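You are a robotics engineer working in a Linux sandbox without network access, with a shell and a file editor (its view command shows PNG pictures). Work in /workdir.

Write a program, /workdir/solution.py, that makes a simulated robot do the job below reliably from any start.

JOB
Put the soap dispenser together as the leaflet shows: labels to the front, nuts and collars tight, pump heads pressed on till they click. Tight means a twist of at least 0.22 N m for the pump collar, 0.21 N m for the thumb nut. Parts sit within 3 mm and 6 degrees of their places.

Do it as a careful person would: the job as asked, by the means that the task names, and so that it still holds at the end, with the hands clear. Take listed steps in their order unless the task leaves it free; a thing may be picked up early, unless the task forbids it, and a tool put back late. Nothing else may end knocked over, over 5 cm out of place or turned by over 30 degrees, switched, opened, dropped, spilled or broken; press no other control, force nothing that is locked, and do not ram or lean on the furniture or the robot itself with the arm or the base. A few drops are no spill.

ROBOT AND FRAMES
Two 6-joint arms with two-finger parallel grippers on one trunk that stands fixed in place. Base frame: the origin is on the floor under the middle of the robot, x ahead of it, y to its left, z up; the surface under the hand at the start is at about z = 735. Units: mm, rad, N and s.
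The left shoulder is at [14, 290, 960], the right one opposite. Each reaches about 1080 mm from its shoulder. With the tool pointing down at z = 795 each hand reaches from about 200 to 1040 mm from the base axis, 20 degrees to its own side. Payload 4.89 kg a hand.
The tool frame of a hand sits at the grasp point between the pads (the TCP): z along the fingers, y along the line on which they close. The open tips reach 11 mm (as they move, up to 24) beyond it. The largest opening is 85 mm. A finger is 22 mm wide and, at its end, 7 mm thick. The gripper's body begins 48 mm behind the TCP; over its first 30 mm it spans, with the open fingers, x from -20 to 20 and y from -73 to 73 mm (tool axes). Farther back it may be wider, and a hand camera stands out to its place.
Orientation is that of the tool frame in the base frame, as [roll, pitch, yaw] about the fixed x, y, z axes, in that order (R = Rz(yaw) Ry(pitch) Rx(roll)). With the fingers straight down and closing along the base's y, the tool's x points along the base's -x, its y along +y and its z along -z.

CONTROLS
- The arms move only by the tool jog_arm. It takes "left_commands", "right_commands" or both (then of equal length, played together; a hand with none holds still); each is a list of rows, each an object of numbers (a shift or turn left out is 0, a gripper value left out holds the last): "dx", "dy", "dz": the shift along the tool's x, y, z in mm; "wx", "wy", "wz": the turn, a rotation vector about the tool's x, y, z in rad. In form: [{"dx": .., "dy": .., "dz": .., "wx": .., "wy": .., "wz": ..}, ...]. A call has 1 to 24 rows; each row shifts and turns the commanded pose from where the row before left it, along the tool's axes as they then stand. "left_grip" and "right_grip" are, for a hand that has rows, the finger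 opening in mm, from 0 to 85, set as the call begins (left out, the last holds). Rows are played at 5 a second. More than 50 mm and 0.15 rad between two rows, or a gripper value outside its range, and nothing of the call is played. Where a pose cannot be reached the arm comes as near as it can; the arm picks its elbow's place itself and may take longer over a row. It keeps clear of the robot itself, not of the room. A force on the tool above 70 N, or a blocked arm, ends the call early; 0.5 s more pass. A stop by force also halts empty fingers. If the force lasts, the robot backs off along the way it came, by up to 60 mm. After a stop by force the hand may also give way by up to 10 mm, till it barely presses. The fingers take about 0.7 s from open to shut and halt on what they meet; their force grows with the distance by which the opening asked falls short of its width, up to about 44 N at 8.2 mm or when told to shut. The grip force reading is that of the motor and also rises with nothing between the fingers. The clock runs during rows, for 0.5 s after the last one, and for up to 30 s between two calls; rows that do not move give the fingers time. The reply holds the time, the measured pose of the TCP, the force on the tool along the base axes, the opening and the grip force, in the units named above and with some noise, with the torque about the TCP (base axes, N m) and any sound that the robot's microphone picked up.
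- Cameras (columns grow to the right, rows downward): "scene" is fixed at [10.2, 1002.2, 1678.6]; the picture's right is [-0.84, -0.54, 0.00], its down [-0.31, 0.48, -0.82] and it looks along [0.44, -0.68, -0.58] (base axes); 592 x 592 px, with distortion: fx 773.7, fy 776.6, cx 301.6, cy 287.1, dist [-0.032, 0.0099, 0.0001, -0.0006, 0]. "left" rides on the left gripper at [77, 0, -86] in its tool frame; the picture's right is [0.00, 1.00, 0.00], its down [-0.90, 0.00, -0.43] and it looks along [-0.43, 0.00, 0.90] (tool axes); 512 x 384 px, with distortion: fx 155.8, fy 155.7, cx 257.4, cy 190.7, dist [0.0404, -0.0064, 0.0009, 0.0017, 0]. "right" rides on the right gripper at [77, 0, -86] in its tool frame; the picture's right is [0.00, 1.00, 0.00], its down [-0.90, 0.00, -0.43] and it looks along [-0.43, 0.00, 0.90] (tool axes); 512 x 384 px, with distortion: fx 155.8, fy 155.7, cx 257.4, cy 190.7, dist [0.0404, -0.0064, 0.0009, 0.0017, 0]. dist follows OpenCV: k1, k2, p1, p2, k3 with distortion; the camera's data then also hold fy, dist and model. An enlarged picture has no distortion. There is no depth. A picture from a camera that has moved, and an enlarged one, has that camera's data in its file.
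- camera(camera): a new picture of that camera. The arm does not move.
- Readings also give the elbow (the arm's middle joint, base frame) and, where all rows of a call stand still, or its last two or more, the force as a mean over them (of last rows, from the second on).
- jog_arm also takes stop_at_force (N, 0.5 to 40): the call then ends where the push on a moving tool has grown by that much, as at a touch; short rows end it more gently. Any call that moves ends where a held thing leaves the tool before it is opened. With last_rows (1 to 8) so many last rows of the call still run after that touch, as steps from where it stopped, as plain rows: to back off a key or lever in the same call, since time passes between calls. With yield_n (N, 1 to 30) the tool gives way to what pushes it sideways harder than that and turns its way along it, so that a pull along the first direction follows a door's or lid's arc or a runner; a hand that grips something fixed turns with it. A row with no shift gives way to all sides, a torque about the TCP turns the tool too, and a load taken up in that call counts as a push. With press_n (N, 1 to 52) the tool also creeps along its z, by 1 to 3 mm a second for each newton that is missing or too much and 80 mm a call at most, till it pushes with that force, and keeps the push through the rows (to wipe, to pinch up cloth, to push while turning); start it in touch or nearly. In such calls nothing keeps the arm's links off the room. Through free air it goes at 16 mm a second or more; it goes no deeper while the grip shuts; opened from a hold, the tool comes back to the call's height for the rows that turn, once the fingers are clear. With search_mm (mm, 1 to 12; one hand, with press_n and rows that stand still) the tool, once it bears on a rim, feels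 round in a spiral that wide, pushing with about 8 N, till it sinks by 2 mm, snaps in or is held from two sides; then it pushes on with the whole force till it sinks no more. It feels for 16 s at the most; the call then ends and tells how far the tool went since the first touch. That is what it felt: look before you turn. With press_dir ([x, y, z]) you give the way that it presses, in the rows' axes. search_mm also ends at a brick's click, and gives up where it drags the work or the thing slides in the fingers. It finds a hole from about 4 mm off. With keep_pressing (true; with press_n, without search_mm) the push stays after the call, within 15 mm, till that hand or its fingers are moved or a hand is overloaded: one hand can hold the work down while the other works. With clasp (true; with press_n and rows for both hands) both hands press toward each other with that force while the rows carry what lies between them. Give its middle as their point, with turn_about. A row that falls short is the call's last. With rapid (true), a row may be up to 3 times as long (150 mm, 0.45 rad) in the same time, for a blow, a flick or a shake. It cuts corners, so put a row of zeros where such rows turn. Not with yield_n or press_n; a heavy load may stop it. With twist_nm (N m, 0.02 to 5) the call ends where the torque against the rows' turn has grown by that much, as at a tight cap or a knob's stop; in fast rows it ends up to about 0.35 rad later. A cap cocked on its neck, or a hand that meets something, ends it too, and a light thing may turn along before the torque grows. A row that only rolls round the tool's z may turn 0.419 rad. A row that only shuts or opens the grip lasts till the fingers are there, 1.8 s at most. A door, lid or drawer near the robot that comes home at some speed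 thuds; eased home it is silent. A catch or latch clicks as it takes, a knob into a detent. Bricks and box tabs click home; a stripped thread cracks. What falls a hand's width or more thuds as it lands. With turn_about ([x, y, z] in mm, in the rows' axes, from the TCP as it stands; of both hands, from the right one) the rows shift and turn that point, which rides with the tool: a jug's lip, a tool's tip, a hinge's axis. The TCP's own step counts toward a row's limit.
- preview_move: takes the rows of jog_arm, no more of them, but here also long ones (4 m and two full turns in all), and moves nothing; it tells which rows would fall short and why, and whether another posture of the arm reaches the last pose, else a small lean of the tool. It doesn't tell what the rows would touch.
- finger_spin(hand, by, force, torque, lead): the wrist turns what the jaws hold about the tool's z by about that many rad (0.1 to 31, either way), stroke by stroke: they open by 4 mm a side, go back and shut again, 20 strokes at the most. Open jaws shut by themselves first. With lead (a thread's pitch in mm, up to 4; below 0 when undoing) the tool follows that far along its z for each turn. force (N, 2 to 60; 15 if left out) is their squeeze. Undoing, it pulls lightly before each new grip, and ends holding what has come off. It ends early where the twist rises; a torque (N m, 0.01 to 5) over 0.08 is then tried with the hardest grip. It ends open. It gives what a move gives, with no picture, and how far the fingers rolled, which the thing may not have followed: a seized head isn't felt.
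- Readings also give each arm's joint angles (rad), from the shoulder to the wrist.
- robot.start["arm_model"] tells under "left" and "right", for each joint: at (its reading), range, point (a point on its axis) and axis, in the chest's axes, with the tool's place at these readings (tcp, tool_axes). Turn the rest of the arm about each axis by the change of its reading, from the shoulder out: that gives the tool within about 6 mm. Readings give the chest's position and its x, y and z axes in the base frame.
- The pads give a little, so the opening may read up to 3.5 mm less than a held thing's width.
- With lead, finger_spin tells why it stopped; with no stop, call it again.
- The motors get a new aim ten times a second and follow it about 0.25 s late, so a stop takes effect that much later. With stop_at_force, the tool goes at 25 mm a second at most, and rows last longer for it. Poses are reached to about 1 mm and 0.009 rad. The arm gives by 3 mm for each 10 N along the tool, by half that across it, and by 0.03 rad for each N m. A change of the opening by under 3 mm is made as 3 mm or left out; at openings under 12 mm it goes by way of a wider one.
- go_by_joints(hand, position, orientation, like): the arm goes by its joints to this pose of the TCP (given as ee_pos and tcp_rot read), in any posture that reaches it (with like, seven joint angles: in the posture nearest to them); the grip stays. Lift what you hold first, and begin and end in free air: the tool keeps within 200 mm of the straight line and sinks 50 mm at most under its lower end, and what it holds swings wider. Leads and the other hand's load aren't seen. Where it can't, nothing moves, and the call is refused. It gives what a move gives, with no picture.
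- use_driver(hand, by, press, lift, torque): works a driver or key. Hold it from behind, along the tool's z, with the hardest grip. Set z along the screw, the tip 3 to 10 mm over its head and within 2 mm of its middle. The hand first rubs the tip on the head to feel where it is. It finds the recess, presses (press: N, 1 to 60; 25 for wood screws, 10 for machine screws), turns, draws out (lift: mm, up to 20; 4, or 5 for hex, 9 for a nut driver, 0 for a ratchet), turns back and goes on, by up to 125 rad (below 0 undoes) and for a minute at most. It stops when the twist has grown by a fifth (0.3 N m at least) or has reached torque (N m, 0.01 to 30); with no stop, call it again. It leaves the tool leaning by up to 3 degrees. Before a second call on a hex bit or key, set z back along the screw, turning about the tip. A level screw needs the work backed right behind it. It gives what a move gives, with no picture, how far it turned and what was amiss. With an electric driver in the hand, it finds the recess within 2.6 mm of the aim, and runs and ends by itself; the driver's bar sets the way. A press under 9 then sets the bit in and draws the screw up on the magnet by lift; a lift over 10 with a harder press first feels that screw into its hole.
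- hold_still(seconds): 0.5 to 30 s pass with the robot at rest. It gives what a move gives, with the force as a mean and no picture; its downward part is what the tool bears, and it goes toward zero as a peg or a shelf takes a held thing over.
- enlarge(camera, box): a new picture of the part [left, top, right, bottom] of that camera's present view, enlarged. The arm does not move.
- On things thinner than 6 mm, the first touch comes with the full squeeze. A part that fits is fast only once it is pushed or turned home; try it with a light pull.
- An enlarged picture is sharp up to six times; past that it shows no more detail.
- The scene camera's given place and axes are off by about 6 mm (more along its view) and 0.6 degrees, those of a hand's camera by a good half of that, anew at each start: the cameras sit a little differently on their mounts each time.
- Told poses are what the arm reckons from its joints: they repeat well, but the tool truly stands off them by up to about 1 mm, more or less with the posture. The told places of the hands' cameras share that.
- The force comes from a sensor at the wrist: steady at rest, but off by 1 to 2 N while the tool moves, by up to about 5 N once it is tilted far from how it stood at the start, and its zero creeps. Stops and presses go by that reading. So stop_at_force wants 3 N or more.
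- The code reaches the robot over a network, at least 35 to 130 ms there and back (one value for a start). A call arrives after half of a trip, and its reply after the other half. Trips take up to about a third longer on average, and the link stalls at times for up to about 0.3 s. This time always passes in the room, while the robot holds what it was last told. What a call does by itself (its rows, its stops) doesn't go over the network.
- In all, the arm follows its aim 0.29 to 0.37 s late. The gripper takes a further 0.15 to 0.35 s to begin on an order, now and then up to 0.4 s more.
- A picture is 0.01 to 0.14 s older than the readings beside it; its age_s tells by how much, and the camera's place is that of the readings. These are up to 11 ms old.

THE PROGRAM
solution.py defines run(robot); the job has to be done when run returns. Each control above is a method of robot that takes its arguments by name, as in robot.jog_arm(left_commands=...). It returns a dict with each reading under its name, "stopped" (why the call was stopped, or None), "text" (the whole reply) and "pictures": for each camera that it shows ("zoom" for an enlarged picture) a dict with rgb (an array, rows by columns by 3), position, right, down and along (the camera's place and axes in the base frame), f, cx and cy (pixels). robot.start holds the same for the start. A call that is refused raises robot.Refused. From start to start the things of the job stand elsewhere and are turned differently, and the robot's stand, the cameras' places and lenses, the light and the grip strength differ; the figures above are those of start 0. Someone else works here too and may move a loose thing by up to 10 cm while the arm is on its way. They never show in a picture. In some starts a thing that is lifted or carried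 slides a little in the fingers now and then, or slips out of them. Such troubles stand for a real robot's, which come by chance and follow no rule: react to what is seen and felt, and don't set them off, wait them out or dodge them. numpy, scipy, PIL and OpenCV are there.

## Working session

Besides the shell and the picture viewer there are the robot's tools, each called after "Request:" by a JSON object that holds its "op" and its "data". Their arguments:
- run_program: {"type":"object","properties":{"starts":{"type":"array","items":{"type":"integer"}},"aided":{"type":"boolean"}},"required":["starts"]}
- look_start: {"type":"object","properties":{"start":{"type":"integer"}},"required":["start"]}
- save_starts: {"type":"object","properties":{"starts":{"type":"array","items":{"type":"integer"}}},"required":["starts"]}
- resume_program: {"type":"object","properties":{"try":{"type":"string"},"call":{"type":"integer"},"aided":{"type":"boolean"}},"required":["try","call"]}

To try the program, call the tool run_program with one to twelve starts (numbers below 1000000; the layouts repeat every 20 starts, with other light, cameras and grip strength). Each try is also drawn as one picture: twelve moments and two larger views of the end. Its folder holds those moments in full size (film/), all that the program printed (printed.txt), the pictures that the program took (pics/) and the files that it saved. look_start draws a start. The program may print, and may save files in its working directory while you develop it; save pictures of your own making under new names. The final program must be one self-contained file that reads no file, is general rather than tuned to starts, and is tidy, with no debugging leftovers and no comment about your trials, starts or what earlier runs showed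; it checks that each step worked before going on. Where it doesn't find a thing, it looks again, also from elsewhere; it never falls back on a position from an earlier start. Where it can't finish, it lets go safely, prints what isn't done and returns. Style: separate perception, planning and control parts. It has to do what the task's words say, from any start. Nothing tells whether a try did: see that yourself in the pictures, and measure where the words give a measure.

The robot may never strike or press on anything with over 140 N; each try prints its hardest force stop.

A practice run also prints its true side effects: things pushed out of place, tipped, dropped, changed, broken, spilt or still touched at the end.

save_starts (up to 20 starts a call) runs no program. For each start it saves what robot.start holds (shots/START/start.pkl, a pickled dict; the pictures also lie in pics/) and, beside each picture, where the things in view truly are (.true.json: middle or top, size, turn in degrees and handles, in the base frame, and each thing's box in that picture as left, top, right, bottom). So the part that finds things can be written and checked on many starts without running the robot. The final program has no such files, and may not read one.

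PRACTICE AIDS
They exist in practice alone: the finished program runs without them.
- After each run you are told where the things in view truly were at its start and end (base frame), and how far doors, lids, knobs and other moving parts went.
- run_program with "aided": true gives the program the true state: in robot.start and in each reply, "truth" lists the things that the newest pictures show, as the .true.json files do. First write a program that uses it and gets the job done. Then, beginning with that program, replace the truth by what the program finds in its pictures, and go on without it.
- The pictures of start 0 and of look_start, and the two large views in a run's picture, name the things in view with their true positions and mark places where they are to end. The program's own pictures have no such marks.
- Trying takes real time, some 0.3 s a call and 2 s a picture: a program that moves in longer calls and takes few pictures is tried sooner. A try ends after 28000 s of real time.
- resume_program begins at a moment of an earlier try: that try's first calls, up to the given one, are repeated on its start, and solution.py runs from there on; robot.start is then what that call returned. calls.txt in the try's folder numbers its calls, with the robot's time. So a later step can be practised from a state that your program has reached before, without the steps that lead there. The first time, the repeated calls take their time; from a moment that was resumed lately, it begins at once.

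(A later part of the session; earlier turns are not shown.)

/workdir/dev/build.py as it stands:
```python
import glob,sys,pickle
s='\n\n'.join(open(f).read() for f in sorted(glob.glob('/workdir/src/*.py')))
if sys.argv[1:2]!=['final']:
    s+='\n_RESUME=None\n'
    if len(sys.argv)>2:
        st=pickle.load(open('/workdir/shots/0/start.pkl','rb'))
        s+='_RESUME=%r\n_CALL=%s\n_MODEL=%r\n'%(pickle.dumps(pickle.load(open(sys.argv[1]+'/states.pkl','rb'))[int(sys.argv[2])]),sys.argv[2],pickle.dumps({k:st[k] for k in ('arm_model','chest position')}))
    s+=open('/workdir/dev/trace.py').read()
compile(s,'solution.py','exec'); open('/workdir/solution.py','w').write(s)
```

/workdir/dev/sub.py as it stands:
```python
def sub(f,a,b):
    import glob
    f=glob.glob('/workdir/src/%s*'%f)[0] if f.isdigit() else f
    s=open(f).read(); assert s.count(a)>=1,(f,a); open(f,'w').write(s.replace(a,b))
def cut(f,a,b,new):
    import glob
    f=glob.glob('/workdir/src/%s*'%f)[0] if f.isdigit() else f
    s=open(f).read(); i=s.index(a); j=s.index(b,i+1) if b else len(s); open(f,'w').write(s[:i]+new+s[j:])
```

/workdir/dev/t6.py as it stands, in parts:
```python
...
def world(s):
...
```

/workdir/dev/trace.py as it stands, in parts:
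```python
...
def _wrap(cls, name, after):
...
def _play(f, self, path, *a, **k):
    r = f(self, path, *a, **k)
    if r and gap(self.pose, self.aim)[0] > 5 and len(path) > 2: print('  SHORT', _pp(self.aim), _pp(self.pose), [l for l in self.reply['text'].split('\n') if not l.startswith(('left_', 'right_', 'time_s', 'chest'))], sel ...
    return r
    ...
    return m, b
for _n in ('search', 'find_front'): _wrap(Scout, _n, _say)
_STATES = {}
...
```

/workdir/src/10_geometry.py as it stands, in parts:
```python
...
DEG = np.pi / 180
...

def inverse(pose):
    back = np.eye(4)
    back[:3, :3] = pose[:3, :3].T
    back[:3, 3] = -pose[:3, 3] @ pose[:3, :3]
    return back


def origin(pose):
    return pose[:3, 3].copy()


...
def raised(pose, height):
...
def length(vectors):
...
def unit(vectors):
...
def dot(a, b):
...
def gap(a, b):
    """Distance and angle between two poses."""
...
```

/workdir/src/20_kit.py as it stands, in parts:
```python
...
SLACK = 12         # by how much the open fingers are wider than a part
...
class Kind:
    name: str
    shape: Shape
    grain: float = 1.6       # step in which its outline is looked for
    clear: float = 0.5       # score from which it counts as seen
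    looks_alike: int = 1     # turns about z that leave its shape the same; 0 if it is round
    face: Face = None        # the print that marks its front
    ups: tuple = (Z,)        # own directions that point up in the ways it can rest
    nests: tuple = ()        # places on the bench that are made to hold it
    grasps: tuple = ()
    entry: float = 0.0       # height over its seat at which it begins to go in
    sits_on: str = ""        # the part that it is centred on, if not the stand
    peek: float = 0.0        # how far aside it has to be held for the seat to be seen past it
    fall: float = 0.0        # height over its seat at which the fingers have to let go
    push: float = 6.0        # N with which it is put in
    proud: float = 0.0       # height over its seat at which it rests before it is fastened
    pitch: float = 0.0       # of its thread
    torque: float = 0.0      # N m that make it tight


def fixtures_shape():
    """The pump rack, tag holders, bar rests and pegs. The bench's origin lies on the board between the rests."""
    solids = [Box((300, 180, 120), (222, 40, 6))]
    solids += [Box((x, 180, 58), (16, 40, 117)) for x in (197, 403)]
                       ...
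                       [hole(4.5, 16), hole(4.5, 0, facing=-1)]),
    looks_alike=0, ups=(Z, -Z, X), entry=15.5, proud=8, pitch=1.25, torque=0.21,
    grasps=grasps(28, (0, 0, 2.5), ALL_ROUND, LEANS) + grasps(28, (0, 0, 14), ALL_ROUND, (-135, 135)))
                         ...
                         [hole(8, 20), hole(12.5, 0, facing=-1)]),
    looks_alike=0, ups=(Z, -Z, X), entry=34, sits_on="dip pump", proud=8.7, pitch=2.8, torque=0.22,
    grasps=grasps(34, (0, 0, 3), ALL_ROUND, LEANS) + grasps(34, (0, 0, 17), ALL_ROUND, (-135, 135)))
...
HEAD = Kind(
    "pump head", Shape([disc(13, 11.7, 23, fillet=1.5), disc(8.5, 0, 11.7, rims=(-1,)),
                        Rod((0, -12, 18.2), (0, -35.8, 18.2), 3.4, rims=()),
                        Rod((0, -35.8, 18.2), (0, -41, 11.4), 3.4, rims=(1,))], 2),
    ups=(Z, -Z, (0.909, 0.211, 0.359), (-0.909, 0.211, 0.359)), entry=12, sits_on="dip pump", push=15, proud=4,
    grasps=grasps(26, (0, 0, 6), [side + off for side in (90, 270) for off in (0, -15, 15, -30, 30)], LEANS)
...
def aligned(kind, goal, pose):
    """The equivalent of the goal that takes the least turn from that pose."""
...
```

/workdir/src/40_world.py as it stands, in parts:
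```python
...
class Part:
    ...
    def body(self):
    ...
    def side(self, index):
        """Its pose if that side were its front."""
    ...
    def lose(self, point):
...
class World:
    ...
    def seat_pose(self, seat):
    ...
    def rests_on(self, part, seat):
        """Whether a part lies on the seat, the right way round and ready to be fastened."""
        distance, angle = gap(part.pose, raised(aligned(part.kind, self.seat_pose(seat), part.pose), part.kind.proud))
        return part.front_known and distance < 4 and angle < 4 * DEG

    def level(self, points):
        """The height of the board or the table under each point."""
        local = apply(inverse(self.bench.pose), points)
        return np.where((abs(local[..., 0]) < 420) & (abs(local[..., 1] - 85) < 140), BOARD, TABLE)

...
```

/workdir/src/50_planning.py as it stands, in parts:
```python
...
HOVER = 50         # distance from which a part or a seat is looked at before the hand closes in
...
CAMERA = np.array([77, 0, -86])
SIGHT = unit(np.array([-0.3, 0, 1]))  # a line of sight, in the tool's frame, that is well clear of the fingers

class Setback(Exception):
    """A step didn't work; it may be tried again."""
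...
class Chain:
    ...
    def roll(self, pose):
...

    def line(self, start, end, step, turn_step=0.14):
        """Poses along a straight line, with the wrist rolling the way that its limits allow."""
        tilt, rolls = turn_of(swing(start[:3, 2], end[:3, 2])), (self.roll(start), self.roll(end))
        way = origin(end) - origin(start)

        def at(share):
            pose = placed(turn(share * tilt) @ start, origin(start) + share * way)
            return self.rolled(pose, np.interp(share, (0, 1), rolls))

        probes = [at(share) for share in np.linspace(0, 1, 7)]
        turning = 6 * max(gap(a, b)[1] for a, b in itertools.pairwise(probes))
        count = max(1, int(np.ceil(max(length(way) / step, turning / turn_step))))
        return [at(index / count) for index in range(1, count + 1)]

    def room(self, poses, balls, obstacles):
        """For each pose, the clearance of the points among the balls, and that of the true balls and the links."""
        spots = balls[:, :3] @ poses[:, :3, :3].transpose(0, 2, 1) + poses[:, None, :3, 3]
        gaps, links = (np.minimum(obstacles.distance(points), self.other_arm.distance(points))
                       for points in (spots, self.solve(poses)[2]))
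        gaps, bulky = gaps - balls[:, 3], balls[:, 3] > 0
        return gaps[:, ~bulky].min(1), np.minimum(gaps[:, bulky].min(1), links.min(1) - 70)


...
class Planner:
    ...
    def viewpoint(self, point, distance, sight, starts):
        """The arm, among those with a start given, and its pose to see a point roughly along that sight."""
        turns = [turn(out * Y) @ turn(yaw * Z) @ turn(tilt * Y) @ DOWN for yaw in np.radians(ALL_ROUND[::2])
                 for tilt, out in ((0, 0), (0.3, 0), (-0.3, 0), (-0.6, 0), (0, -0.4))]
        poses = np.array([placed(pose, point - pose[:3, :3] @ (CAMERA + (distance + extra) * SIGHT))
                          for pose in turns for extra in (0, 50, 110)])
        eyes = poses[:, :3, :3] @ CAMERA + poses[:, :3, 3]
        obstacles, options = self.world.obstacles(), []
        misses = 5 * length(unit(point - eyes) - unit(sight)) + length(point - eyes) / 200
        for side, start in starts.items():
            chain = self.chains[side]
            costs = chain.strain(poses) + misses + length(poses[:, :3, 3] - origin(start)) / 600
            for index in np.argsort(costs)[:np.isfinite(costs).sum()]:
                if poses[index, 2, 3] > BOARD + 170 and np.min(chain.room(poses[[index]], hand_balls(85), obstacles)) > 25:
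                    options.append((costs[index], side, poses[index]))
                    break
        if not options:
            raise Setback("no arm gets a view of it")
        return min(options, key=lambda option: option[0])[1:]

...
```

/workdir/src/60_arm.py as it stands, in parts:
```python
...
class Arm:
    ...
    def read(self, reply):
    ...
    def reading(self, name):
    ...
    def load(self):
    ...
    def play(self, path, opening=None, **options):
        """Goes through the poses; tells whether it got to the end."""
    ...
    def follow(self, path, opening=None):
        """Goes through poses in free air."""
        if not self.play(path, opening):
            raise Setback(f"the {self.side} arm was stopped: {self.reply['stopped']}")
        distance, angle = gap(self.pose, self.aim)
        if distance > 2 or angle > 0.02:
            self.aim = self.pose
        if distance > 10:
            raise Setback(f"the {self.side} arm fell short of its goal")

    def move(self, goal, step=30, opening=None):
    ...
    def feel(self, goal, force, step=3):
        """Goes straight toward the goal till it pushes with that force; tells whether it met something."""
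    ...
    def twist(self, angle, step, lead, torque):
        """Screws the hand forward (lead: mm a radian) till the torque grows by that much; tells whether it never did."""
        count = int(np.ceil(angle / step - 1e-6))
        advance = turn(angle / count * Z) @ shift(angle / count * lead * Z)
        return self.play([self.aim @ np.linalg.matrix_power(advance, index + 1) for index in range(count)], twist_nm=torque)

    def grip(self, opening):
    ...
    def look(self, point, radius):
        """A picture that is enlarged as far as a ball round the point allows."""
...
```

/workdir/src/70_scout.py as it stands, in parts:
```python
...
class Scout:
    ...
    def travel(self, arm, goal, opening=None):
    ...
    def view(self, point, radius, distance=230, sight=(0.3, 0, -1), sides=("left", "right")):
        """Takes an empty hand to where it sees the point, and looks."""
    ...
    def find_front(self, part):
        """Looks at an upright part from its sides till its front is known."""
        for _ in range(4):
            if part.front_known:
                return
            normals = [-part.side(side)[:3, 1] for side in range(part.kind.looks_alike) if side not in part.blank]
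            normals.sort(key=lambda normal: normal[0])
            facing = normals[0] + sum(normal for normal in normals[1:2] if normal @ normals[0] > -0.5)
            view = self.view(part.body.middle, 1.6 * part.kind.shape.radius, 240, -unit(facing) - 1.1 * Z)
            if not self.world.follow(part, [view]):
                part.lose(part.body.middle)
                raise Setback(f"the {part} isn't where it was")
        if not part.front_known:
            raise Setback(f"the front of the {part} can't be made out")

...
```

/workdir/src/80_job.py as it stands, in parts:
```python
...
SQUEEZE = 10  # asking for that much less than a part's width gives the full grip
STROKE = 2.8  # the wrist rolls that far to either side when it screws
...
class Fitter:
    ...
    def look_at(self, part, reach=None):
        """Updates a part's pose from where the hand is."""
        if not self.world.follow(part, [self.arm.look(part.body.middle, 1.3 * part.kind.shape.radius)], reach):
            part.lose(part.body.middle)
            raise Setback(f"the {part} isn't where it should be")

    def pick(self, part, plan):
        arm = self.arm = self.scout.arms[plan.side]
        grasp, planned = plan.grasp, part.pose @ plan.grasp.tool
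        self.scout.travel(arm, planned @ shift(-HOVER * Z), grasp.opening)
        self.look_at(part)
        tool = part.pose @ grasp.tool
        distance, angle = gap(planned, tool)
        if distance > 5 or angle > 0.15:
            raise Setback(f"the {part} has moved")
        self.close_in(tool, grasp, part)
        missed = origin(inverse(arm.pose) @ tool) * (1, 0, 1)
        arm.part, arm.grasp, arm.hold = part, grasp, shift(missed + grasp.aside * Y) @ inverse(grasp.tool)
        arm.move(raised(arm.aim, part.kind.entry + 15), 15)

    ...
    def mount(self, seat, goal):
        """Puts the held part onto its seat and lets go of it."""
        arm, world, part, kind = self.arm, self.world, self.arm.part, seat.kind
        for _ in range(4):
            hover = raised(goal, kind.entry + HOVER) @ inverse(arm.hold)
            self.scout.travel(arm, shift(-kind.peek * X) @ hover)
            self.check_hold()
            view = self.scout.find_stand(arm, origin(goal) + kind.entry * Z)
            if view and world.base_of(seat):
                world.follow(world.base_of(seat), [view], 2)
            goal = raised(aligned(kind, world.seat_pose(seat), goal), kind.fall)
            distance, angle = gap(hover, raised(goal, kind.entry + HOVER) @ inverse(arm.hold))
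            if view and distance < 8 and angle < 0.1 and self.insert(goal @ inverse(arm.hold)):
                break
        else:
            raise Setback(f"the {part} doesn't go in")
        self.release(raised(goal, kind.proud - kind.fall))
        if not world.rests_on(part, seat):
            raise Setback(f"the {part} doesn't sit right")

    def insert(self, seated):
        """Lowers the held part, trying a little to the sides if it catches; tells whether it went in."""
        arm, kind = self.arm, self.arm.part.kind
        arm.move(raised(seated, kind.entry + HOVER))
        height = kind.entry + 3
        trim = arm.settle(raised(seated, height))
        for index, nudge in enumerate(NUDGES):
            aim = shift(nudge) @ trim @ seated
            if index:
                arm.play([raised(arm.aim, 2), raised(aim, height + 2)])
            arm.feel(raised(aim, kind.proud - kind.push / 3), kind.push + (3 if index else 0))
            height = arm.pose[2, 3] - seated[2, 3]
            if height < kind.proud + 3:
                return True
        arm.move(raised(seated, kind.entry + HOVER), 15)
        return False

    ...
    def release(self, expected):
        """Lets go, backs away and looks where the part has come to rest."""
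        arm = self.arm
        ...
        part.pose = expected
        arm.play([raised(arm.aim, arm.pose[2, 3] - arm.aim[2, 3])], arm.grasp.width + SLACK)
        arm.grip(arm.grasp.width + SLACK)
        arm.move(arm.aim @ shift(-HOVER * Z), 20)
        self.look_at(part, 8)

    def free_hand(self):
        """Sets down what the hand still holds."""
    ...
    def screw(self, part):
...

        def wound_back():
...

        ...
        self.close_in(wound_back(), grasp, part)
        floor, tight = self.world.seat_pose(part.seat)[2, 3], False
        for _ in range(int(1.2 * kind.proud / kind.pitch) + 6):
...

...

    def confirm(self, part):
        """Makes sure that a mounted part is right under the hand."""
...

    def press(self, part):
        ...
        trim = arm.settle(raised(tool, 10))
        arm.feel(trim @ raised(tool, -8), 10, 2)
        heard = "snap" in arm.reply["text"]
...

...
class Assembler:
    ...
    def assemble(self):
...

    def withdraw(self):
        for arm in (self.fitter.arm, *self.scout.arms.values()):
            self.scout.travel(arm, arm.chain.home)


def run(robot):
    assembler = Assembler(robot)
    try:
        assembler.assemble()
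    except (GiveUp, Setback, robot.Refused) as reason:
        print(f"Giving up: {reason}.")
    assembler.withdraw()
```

```bash
cd /workdir && cat > /tmp/e.py <<'E'
exec(open('/workdir/dev/sub.py').read())
cut('10','def inverse(pose):','def origin','''def inverse(pose):
    return np.linalg.inv(pose)


''')
cut('50','        probes = [at(share)','    def room','''        count = int(length(way) / step) + 1
        while True:
            poses = [at(index / count) for index in range(count + 1)]
            turning = max(gap(a, b)[1] for a, b in itertools.pairwise(poses))
            if turning < 0.145 or count > 200:
                return poses[1:]
            count = int(count * turning / 0.14) + 1

''')
sub('50','step, turn_step=0.14)','step)')
sub('50','SIGHT = unit(np.array([-0.3, 0, 1]))  # a line of sight, in the tool\'s frame, that is well clear of the fingers',
 'SIGHTS = unit(np.array([(-0.3, 0, 1), (-0.2, 0.7, 1), (-0.2, -0.7, 1)]))  # in the tool\'s frame, clear of the fingers')
sub('50','''(distance + extra) * SIGHT))
                          for pose in turns for extra in (0, 50, 110)])''','''(distance + extra) * ray))
                          for pose in turns for extra in (0, 50, 110) for ray in SIGHTS])''')
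sub('50','''length(point - eyes) / 200
''','''length(point - eyes) / 200
        misses += 0.6 * abs(dot(unit(point - eyes), poses[:, :3, 1]))
''')
cut('70','        for _ in range(4):\n            if part.front_known','            view = self.view(part.body.middle','''        for attempt in range(5):
            if part.front_known:
                return
            normals = [-part.side(side)[:3, 1] for side in range(part.kind.looks_alike) if side not in part.blank]
            normals.sort(key=lambda normal: normal[0])
            if attempt < 2 and normals[0] @ normals[1] > -0.5:
                facing = normals[0] + normals[1]
            else:
                facing = normals[attempt % len(normals)]
''')
sub('20','entry=15.5, proud=8,','entry=15.5, proud=7.6,')
sub('20','proud=8.7,','proud=8.55,')
sub('20','push=15, proud=4,','push=15, proud=5,')
sub('60','distance > 2 or angle > 0.02','distance > 2 or angle > 0.012')
sub('60','count = int(np.ceil(angle / step - 1e-6))','count = max(1, int(np.ceil(abs(angle) / step - 1e-6)))')
cut('40','        distance, angle = gap(part.pose, raised(aligned','    def level','''        seated = aligned(part.kind, self.seat_pose(seat), part.pose)
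        *aside, height = origin(part.pose - seated)
        return (part.front_known and length(aside) < 4 and -2 < height < part.kind.proud + 4
                and gap(part.pose, seated)[1] < 4 * DEG)

''')
cut('80','        """Updates a part\'s pose from where','    def pick','''        """Updates a part's pose from where the hand is, and looks again if it has moved."""
        for _ in range(4):
            before = part.body.middle
            if not self.world.follow(part, [self.arm.look(before, 1.3 * part.kind.shape.radius)], reach):
                part.lose(before)
                raise Setback(f"the {part} isn't where it should be")
            if length(part.body.middle - before) < 2:
                return

''')
sub('80','''            if view and distance < 8 and angle < 0.1 and self.insert(goal @ inverse(arm.hold)):
                break
        else:
            raise Setback(f"the {part} doesn't go in")
        self.release(raised(goal, kind.proud - kind.fall))''','''            if view and distance < 4 and angle < 0.1 and self.insert(goal @ inverse(arm.hold)):
                break
        else:
            raise Setback(f"the {part} doesn't go in")
        height = arm.load.pose[2, 3] - goal[2, 3] if kind is HEAD else kind.proud - kind.fall
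        self.release(raised(goal, height))''')
sub('80','for _ in range(4):\n            hover','for _ in range(5):\n            hover')
sub('80','height < kind.proud + 3:','height < kind.proud + 3.5:')
sub('80','''        arm.play([raised(arm.aim, arm.pose[2, 3] - arm.aim[2, 3])], arm.grasp.width + SLACK)
        arm.grip(arm.grasp.width + SLACK)
''','''        arm.play([raised(arm.aim, arm.pose[2, 3] - arm.aim[2, 3])])
        arm.grip(arm.grasp.width + SLACK)
''')
cut('80','        floor, tight = self.world','    def confirm','''        floor = self.world.seat_pose(part.seat)[2, 3]
        for _ in range(int(1.2 * kind.proud / kind.pitch) + 4):
            start, height = arm.aim, part.pose[2, 3] - floor
            tight = self.stroke(kind, height / kind.lead)
            angle = 2 * STROKE - self.turn_left
            advance = min(angle * kind.lead, height)
            part.pose = raised(part.pose, -advance)
            arm.grip(grasp.opening)
            if tight:
                break
            arm.twist(-angle, 0.4, 0, 0.5)
            arm.move(raised(start, -advance))
            arm.grip(grasp.width - SQUEEZE)
        else:
            arm.grip(grasp.opening)
        arm.move(raised(arm.aim, HOVER))
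        if not tight:
            raise Setback(f"the {part} doesn't get tight")
        print("   final height", part.pose[2, 3] - floor)
        part.pose = raised(part.pose, floor - part.pose[2, 3])
        self.confirm(part)

    @property
    def turn_left(self):
        return STROKE + self.arm.chain.mirror * self.arm.chain.roll(self.arm.aim)

    def stroke(self, kind, thread_left):
        """Turns as far as the wrist goes, slowly near the thread's end; tells whether the part got tight."""
        arm, slow_from = self.arm, max(self.turn_left - thread_left + 1.2, 0)
        while self.turn_left > 0.05:
            if self.turn_left - slow_from > 0.3:
                free = arm.twist(self.turn_left - slow_from, 0.4, kind.lead, kind.torque)
            else:
                free = arm.twist(min(self.turn_left, 1.2), 0.05, kind.lead, kind.torque)
            if (not free or arm.torque > kind.torque / 2) and self.tighten(kind):
                return True
        return False

    def tighten(self, kind):
        """Turns on in small steps while the part resists; tells whether it took the twist that makes it tight."""
        arm, torques = self.arm, []
        while len(torques) < (24 if max(torques, default=0) > kind.torque / 2 else 5) and self.turn_left > -0.1:
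            arm.twist(0.02, 0.02, kind.lead, 1)
            torques.append(arm.torque)
            if len(torques) > 1 and min(torques[-2:]) > 1.4 * kind.torque:
                return True
        return len(torques) == 24 and sorted(torques)[-4] > 1.15 * kind.torque

''')
sub('20','''    torque: float = 0.0      # N m that make it tight
''','''    torque: float = 0.0      # N m that make it tight

    @property
    def lead(self):
        return self.pitch / (2 * np.pi)
''')
cut('80','        arm.feel(trim @ raised(tool, -8), 10, 2)','\n\n# =====','''        way = part.pose[2, 3] - self.world.seat_pose(part.seat)[2, 3]
        arm.feel(trim @ raised(tool, -8), 10, 2)
        for _ in range(14):
            arm.play([raised(arm.aim, -1.5), raised(arm.aim, -3)])
            push = arm.reading("contact_force")[2]
            home = "snap" in arm.reply["text"] or push > 25 and abs(tool[2, 3] - arm.pose[2, 3] - way) < 1
            if home or push > 55 or tool[2, 3] - arm.pose[2, 3] > way + 3:
                break
        arm.move(raised(tool, 8), 6)
        arm.move(raised(tool, HOVER), opening=50)
        if not home:
            raise Setback(f"the {part} doesn't click")
        part.pose = raised(part.pose, -way)
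        self.confirm(part)
''')
cut('80','    def withdraw(self):',None,'''    def withdraw(self):
        self.fitter.free_hand()
        for arm in (self.fitter.arm, *self.scout.arms.values()):
            self.scout.travel(arm, arm.chain.home)


def run(robot):
    assembler = Assembler(robot)
    try:
        assembler.assemble()
    except (GiveUp, Setback, robot.Refused) as reason:
        print(f"Giving up: {reason}.")
    assembler.withdraw()
''')
T='/workdir/dev/trace.py'
sub(T,"for _n in ('search', 'find_front'): _wrap(Scout, _n, _say)","for _n in ('search',): _wrap(Scout, _n, _say)")
sub(T,"> 5 and len(path) > 2: print('  SHORT'","> 8 and len(path) > 2: print('  SHORT'")
E
python3 /tmp/e.py; python3 dev/build.py; cat > dev/sum.sh <<'E'
#!/bin/bash
for d in /workdir/runs/$1_start*; do echo "== $(basename $d) mounts $(grep -c ^MOUNT $d/printed.txt) snaps $(grep -c snap $d/printed.txt) $(grep ^real $d/printed.txt) h $(grep 'final height' $d/printed.txt | awk '{printf "%.2f ",$3}') T $(grep -B1 -E "'grip'" $d/printed.txt | grep "'nm': 1}" | grep -oE 'Mz[-0-9.]+' | cut -c3- | tr '\n' ' ')"; grep -nE "SHORT|Trying|Giving|Error|heard: [^s]|Not done|passed|SLID" $d/printed.txt | cut -c1-${2:-170} | awk -F: '{k=$0; sub(/^[0-9]+:/,"",k); if(k!=p) print; p=k}' | head -${3:-10}; done
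E
chmod +x dev/sum.sh
```

```text
(no output)
```

Request:
{"op": "run_program", "data": {"starts": [103,104,106,107,108,109], "aided": true}}

```text
start 103: the program ran to its end; ended at 1119 s after 680 calls; force stops 0; side effects: none; picture: runs/017_start103/film.png
truly, at the start (base frame, mm): dispenser stand middle [661.0, -12.0, 816.0], turned -88.0 degrees; green dispenser bottle middle [734.0, 289.0, 813.0], turned 152.0 degrees; dip pump middle [708.0, -235.0, 828.0], turned -88.0 degrees; green name tag middle [532.0, -391.0, 764.0], turned -88.0 degrees; orange dispenser bottle middle [652.0, 493.0, 762.0], turned -70.0 degrees; dip pump middle [710.0, -310.0, 828.0], turned -88.0 degrees; orange name tag middle [528.0, -241.0, 764.0], turned -88.0 degrees; purple dispenser bottle middle [690.0, 202.0, 813.0], turned -88.0 degrees; dip pump middle [712.0, -385.0, 828.0], turned -88.0 degrees; purple name tag middle [530.0, -316.0, 764.0], turned -88.0 degrees; lock bar middle [521.0, -16.0, 759.0], turned -88.0 degrees; pump collar middle [622.0, 265.0, 757.0], turned 88.0 degrees; pump head middle [607.0, -238.0, 758.0], turned -88.0 degrees; pump collar middle [613.0, 384.0, 757.0], turned 126.0 degrees; pump head middle [609.0, -313.0, 758.0], turned -88.0 degrees; pump collar middle [606.0, 185.0, 757.0], turned 33.0 degrees
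truly, at the end (base frame, mm): dispenser stand middle [661.0, -12.0, 816.0], turned -88.0 degrees; green dispenser bottle middle [664.0, 66.0, 825.0], turned -89.0 degrees; dip pump middle [664.0, 66.0, 851.0], turned -56.0 degrees; green name tag middle [626.0, 65.0, 776.0], turned -88.0 degrees; orange dispenser bottle middle [667.0, -11.0, 825.0], turned -89.0 degrees; dip pump middle [667.0, -11.0, 851.0], turned -60.0 degrees; orange name tag middle [627.0, -12.0, 776.0], turned -88.0 degrees; purple dispenser bottle middle [669.0, -89.0, 825.0], turned -89.0 degrees; dip pump middle [668.0, -89.0, 851.0], turned -57.0 degrees; purple name tag middle [630.0, -90.0, 776.0], turned -88.0 degrees; lock bar middle [666.0, -12.0, 867.0], turned -88.0 degrees; pump collar middle [667.0, -11.0, 888.0], turned 52.0 degrees; pump head middle [649.0, 65.0, 927.0], turned -88.0 degrees; pump collar middle [669.0, -89.0, 888.0], turned 55.0 degrees; pump head middle [651.0, -11.0, 927.0], turned -89.0 degrees; pump collar middle [664.0, 66.0, 888.0], turned -17.0 degrees
..................................................................................................................................................................................................................................................................................................................................................................................................................................................................................................................................................................................................................................................................................................................................................................................................................................................................................................................................................................................................................................................................................................................................................................................................................................................................................................................................................................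.................................................................................................................................................................................................................................................................................................................................................................................................................................................................................................................................................................................................................................................................................................................................................................................................................................................................................................................................................................................................................................................................................................................................................................................................................................

start 104: the program ran to its end; ended at 1219 s after 714 calls; force stops 0; side effects: none; picture: runs/017_start104/film.png
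truly, at the start (base frame, mm): dispenser stand middle [699.0, 38.0, 816.0], turned -91.0 degrees; green dispenser bottle middle [786.0, 302.0, 813.0], turned 39.0 degrees; dip pump middle [734.0, -188.0, 828.0], turned -91.0 degrees; green name tag middle [551.0, -334.0, 764.0], turned -91.0 degrees; orange dispenser bottle middle [721.0, 412.0, 813.0], turned 16.0 degrees; dip pump middle [732.0, -263.0, 828.0], turned -91.0 degrees; orange name tag middle [554.0, -184.0, 764.0], turned -91.0 degrees; purple dispenser bottle middle [591.0, 245.0, 813.0], turned -105.0 degrees; dip pump middle [731.0, -338.0, 828.0], turned -91.0 degrees; purple name tag middle [552.0, -259.0, 764.0], turned -91.0 degrees; lock bar middle [559.0, 41.0, 759.0], turned -91.0 degrees; pump collar middle [651.0, 337.0, 757.0], turned -91.0 degrees; pump head middle [633.0, -186.0, 758.0], turned -91.0 degrees; pump collar middle [653.0, 422.0, 757.0], turned -91.0 degrees; pump head middle [632.0, -261.0, 758.0], turned -91.0 degrees; pump collar middle [663.0, 249.0, 757.0], turned 167.0 degrees
truly, at the end (base frame, mm): dispenser stand middle [699.0, 38.0, 816.0], turned -91.0 degrees; green dispenser bottle middle [706.0, 116.0, 825.0], turned -92.0 degrees; dip pump middle [706.0, 115.0, 851.0], turned -79.0 degrees; green name tag middle [668.0, 116.0, 776.0], turned -92.0 degrees; orange dispenser bottle middle [705.0, 38.0, 825.0], turned -92.0 degrees; dip pump middle [705.0, 38.0, 851.0], turned -61.0 degrees; orange name tag middle [666.0, 39.0, 776.0], turned -90.0 degrees; purple dispenser bottle middle [702.0, -41.0, 825.0], turned -92.0 degrees; dip pump middle [702.0, -41.0, 851.0], turned -62.0 degrees; purple name tag middle [664.0, -39.0, 776.0], turned -91.0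 degrees; lock bar middle [704.0, 38.0, 867.0], turned -91.0 degrees; pump collar middle [705.0, 38.0, 888.0], turned -115.0 degrees; pump head middle [691.0, 116.0, 927.0], turned -92.0 degrees; pump collar middle [702.0, -41.0, 888.0], turned -158.0 degrees; pump head middle [689.0, 39.0, 927.0], turned -92.0 degrees; pump collar middle [706.0, 116.0, 888.0], turned 128.0 degrees
...............................................................................................................................................................................................................................................................................................................................................................................................................................................................................................................................................................................................................................................................................................................................................................................................................................................................................................................................................................................................................................................................................................................................................................................................................................................................................................................................................................................................................................................................................................................................................................................................................................................................................................................................................................................................................................................................................................................................................................................................................................................................................................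....................................................................................................................................................................................................................................................................................................................................................................................................................................................................................................

start 106: the program ran to its end; ended at 1154 s after 686 calls; force stops 0; side effects: none; picture: runs/017_start106/film.png
truly, at the start (base frame, mm): dispenser stand middle [677.0, -25.0, 816.0], turned -91.0 degrees; green dispenser bottle middle [760.0, 265.0, 813.0], turned -138.0 degrees; dip pump middle [714.0, -250.0, 828.0], turned -91.0 degrees; green name tag middle [533.0, -399.0, 764.0], turned -91.0 degrees; orange dispenser bottle middle [706.0, 385.0, 813.0], turned 12.0 degrees; dip pump middle [714.0, -325.0, 828.0], turned -91.0 degrees; orange name tag middle [534.0, -249.0, 764.0], turned -91.0 degrees; purple dispenser bottle middle [714.0, 188.0, 813.0], turned -91.0 degrees; dip pump middle [713.0, -400.0, 828.0], turned -91.0 degrees; purple name tag middle [534.0, -324.0, 764.0], turned -91.0 degrees; lock bar middle [537.0, -24.0, 759.0], turned -91.0 degrees; pump collar middle [624.0, 274.0, 757.0], turned -91.0 degrees; pump head middle [614.0, -249.0, 758.0], turned -91.0 degrees; pump collar middle [605.0, 378.0, 757.0], turned -137.0 degrees; pump head middle [613.0, -324.0, 758.0], turned -91.0 degrees; pump collar middle [624.0, 189.0, 757.0], turned -91.0 degrees
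truly, at the end (base frame, mm): dispenser stand middle [676.0, -24.0, 816.0], turned -90.0 degrees; green dispenser bottle middle [682.0, 54.0, 825.0], turned -91.0 degrees; dip pump middle [682.0, 54.0, 851.0], turned -60.0 degrees; green name tag middle [644.0, 53.0, 776.0], turned -91.0 degrees; orange dispenser bottle middle [682.0, -24.0, 825.0], turned -91.0 degrees; dip pump middle [682.0, -24.0, 851.0], turned -76.0 degrees; orange name tag middle [643.0, -24.0, 776.0], turned -89.0 degrees; purple dispenser bottle middle [681.0, -102.0, 825.0], turned -90.0 degrees; dip pump middle [682.0, -102.0, 851.0], turned -60.0 degrees; purple name tag middle [643.0, -102.0, 776.0], turned -90.0 degrees; lock bar middle [682.0, -24.0, 867.0], turned -90.0 degrees; pump collar middle [682.0, -24.0, 888.0], turned -128.0 degrees; pump head middle [667.0, 54.0, 927.0], turned -90.0 degrees; pump collar middle [681.0, -102.0, 888.0], turned 157.0 degrees; pump head middle [666.0, -24.0, 927.0], turned -91.0 degrees; pump collar middle [682.0, 54.0, 888.0], turned -127.0 degrees
..........................................................................................................................................................................................................................................................................................................................................................................................................................................................................................................................................................................................................................................................................................................................................................................................................................................................................................................................................................................................................................................................................................................................................................................................................................................................................................................................................................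.........................................................................................................................................................................................................................................................................................................................................................................................................................................................................................................................................................................................................................................................................................................................................................................................................................................................................................................................................................................................................................................................................................................................................................................................................................................

start 107: the program ran to its end; ended at 1171 s after 712 calls; force stops 0; side effects: none; picture: runs/017_start107/film.png
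truly, at the start (base frame, mm): dispenser stand middle [696.0, -26.0, 816.0], turned -91.0 degrees; green dispenser bottle middle [422.0, 192.0, 762.0], turned 77.0 degrees; dip pump middle [731.0, -251.0, 828.0], turned -91.0 degrees; green name tag middle [549.0, -398.0, 764.0], turned -91.0 degrees; orange dispenser bottle middle [744.0, 320.0, 813.0], turned -55.0 degrees; dip pump middle [730.0, -326.0, 828.0], turned -91.0 degrees; orange name tag middle [551.0, -248.0, 764.0], turned -91.0 degrees; purple dispenser bottle middle [738.0, 228.0, 813.0], turned -6.0 degrees; dip pump middle [729.0, -401.0, 828.0], turned -91.0 degrees; purple name tag middle [550.0, -323.0, 764.0], turned -91.0 degrees; lock bar middle [556.0, -23.0, 759.0], turned -91.0 degrees; pump collar middle [646.0, 273.0, 757.0], turned -91.0 degrees; pump head middle [631.0, -250.0, 758.0], turned -91.0 degrees; pump collar middle [664.0, 334.0, 757.0], turned -111.0 degrees; pump head middle [629.0, -325.0, 758.0], turned -91.0 degrees; pump collar middle [645.0, 188.0, 757.0], turned -91.0 degrees
truly, at the end (base frame, mm): dispenser stand middle [696.0, -26.0, 816.0], turned -91.0 degrees; green dispenser bottle middle [703.0, 53.0, 825.0], turned -92.0 degrees; dip pump middle [703.0, 53.0, 851.0], turned -59.0 degrees; green name tag middle [664.0, 52.0, 776.0], turned -91.0 degrees; orange dispenser bottle middle [701.0, -26.0, 825.0], turned -92.0 degrees; dip pump middle [701.0, -26.0, 851.0], turned -71.0 degrees; orange name tag middle [664.0, -25.0, 776.0], turned -91.0 degrees; purple dispenser bottle middle [700.0, -104.0, 825.0], turned -92.0 degrees; dip pump middle [700.0, -104.0, 851.0], turned -62.0 degrees; purple name tag middle [661.0, -103.0, 776.0], turned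 -91.0 degrees; lock bar middle [701.0, -27.0, 867.0], turned -91.0 degrees; pump collar middle [701.0, -26.0, 888.0], turned -160.0 degrees; pump head middle [688.0, 54.0, 927.0], turned -92.0 degrees; pump collar middle [700.0, -104.0, 888.0], turned -163.0 degrees; pump head middle [686.0, -26.0, 927.0], turned -91.0 degrees; pump collar middle [703.0, 53.0, 888.0], turned -128.0 degrees
......................................................................................................................................................................................................................................................................................................................................................................................................................................................................................................................................................................................................................................................................................................................................................................................................................................................................................................................................................................................................................................................................................................................................................................................................................................................................................................................................................................................................................................................................................................................................................................................................................................................................................................................................................................................................................................................................................................................................................................................................................................................................................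.............................................................................................................................................................................................................................................................................................................................................................................................................................................................................................................

start 108: the program ran to its end; ended at 1267 s after 736 calls; force stops 0; side effects: none; picture: runs/017_start108/film.png
truly, at the start (base frame, mm): dispenser stand middle [693.0, 59.0, 816.0], turned -91.0 degrees; green dispenser bottle middle [723.0, 281.0, 813.0], turned -153.0 degrees; dip pump middle [727.0, -167.0, 828.0], turned -91.0 degrees; green name tag middle [543.0, -312.0, 764.0], turned -91.0 degrees; orange dispenser bottle middle [863.0, 445.0, 762.0], turned -162.0 degrees; dip pump middle [725.0, -242.0, 828.0], turned -91.0 degrees; orange name tag middle [547.0, -162.0, 764.0], turned -91.0 degrees; purple dispenser bottle middle [429.0, 512.0, 762.0], turned -19.0 degrees; dip pump middle [723.0, -317.0, 828.0], turned -91.0 degrees; purple name tag middle [545.0, -237.0, 764.0], turned -91.0 degrees; lock bar middle [553.0, 63.0, 759.0], turned -91.0 degrees; pump collar middle [631.0, 347.0, 757.0], turned 57.0 degrees; pump head middle [626.0, -164.0, 758.0], turned -91.0 degrees; pump collar middle [629.0, 444.0, 757.0], turned -122.0 degrees; pump head middle [625.0, -239.0, 758.0], turned -91.0 degrees; pump collar middle [643.0, 273.0, 757.0], turned -91.0 degrees
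truly, at the end (base frame, mm): dispenser stand middle [693.0, 59.0, 816.0], turned -92.0 degrees; green dispenser bottle middle [701.0, 136.0, 825.0], turned -92.0 degrees; dip pump middle [701.0, 136.0, 851.0], turned -77.0 degrees; green name tag middle [662.0, 137.0, 776.0], turned -92.0 degrees; orange dispenser bottle middle [698.0, 58.0, 825.0], turned -92.0 degrees; dip pump middle [698.0, 58.0, 851.0], turned -58.0 degrees; orange name tag middle [659.0, 60.0, 776.0], turned -91.0 degrees; purple dispenser bottle middle [696.0, -19.0, 825.0], turned -92.0 degrees; dip pump middle [696.0, -19.0, 851.0], turned -61.0 degrees; purple name tag middle [658.0, -18.0, 776.0], turned -92.0 degrees; lock bar middle [699.0, 59.0, 867.0], turned -92.0 degrees; pump collar middle [698.0, 58.0, 888.0], turned 32.0 degrees; pump head middle [685.0, 136.0, 927.0], turned -92.0 degrees; pump collar middle [696.0, -19.0, 888.0], turned 169.0 degrees; pump head middle [683.0, 59.0, 927.0], turned -92.0 degrees; pump collar middle [701.0, 136.0, 888.0], turned -145.0 degrees
..................................................................................................................................................................................................................................................................................................................................................................................................................................................................................................................................................................................................................................................................................................................................................................................................................................................................................................................................................................................................................................................................................................................................................................................................................................................................................................................................................................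.................................................................................................................................................................................................................................................................................................................................................................................................................................................................................................................................................................................................................................................................................................................................................................................................................................................................................................................................................................................................................................................................................................................................................................................................................................

start 109: the program ran to its end; ended at 1258 s after 712 calls; force stops 0; side effects: none; picture: runs/017_start109/film.png
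truly, at the start (base frame, mm): dispenser stand middle [709.0, 48.0, 816.0], turned -87.0 degrees; green dispenser bottle middle [728.0, 348.0, 813.0], turned -87.0 degrees; dip pump middle [760.0, -174.0, 828.0], turned -87.0 degrees; green name tag middle [588.0, -333.0, 764.0], turned -87.0 degrees; orange dispenser bottle middle [820.0, 538.0, 762.0], turned -124.0 degrees; dip pump middle [764.0, -249.0, 828.0], turned -87.0 degrees; orange name tag middle [581.0, -184.0, 764.0], turned -87.0 degrees; purple dispenser bottle middle [733.0, 263.0, 813.0], turned -87.0 degrees; dip pump middle [768.0, -324.0, 828.0], turned -87.0 degrees; purple name tag middle [584.0, -258.0, 764.0], turned -87.0 degrees; lock bar middle [569.0, 41.0, 759.0], turned -87.0 degrees; pump collar middle [638.0, 343.0, 757.0], turned -87.0 degrees; pump head middle [660.0, -179.0, 758.0], turned -87.0 degrees; pump collar middle [647.0, 441.0, 757.0], turned -57.0 degrees; pump head middle [664.0, -254.0, 758.0], turned -87.0 degrees; pump collar middle [643.0, 258.0, 757.0], turned -87.0 degrees
truly, at the end (base frame, mm): dispenser stand middle [709.0, 48.0, 816.0], turned -87.0 degrees; green dispenser bottle middle [710.0, 126.0, 825.0], turned -88.0 degrees; dip pump middle [710.0, 127.0, 851.0], turned -60.0 degrees; green name tag middle [671.0, 125.0, 776.0], turned -87.0 degrees; orange dispenser bottle middle [714.0, 49.0, 825.0], turned -88.0 degrees; dip pump middle [714.0, 49.0, 851.0], turned -63.0 degrees; orange name tag middle [676.0, 46.0, 776.0], turned -87.0 degrees; purple dispenser bottle middle [718.0, -29.0, 825.0], turned -87.0 degrees; dip pump middle [719.0, -29.0, 851.0], turned -73.0 degrees; purple name tag middle [679.0, -31.0, 776.0], turned -87.0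 degrees; lock bar middle [714.0, 49.0, 867.0], turned -87.0 degrees; pump collar middle [714.0, 49.0, 888.0], turned -106.0 degrees; pump head middle [694.0, 126.0, 927.0], turned -87.0 degrees; pump collar middle [718.0, -29.0, 888.0], turned -121.0 degrees; pump head middle [699.0, 48.0, 927.0], turned -87.0 degrees; pump collar middle [710.0, 126.0, 888.0], turned -137.0 degrees
..............................................................................................................................................................................................................................................................................................................................................................................................................................................................................................................................................................................................................................................................................................................................................................................................................................................................................................................................................................................................................................................................................................................................................................................................................................................................................................................................................................................................................................................................................................................................................................................................................................................................................................................................................................................................................................................................................................................................................................................................................................................................................................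.....................................................................................................................................................................................................................................................................................................................................................................................................................................................................................................
```

```bash
cd /workdir && ls runs | tail -20 && wc -l src/*.py && cat dev/sum.sh && dev/sum.sh 017 160 60
```

```text
013_start101
013_start108
013_start110
013_start114
013_start115
014_start100
014_start5
015_start101
015_start102
015_start103
015_start5
016_start101
016_start104
016_start5
017_start103
017_start104
017_start106
017_start107
017_start108
017_start109
  267 src/10_geometry.py
  202 src/20_kit.py
  316 src/30_vision.py
  169 src/40_world.py
  250 src/50_planning.py
  111 src/60_arm.py
  129 src/70_scout.py
  300 src/80_job.py
 1744 total
#!/bin/bash
for d in /workdir/runs/$1_start*; do echo "== $(basename $d) mounts $(grep -c ^MOUNT $d/printed.txt) snaps $(grep -c snap $d/printed.txt) $(grep ^real $d/printed.txt) h $(grep 'final height' $d/printed.txt | awk '{printf "%.2f ",$3}') T $(grep -B1 -E "'grip'" $d/printed.txt | grep "'nm': 1}" | grep -oE 'Mz[-0-9.]+' | cut -c3- | tr '\n' ' ')"; grep -nE "SHORT|Trying|Giving|Error|heard: [^s]|Not done|passed|SLID" $d/printed.txt | cut -c1-${2:-170} | awk -F: '{k=$0; sub(/^[0-9]+:/,"",k); if(k!=p) print; p=k}' | head -${3:-10}; done
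== 017_start103 mounts 18 snaps 3 real 2025 h 0.07 0.04 0.07 0.05 0.07  T 0.33 0.37 0.35 0.42 0.44 
== 017_start104 mounts 18 snaps 3 real 2165 h 0.07 0.07 0.06 0.07 0.06  T 0.42 0.31 0.50 0.50 0.36 
== 017_start106 mounts 18 snaps 3 real 2086 h 0.06 0.03 0.02 0.05 0.00  T 0.35 0.31 0.35 0.42 0.38 
== 017_start107 mounts 18 snaps 3 real 2053 h 0.06 0.05 0.01 0.04 0.06  T 0.34 0.36 0.37 0.41 0.41 
== 017_start108 mounts 18 snaps 3 real 2168 h 0.04 0.06 0.06 0.07 0.03  T 0.31 0.32 0.46 0.53 0.40 
== 017_start109 mounts 18 snaps 3 real 2100 h 0.07 0.07 0.06 0.05 0.08  T 0.33 0.37 0.52 0.31 0.43 
```

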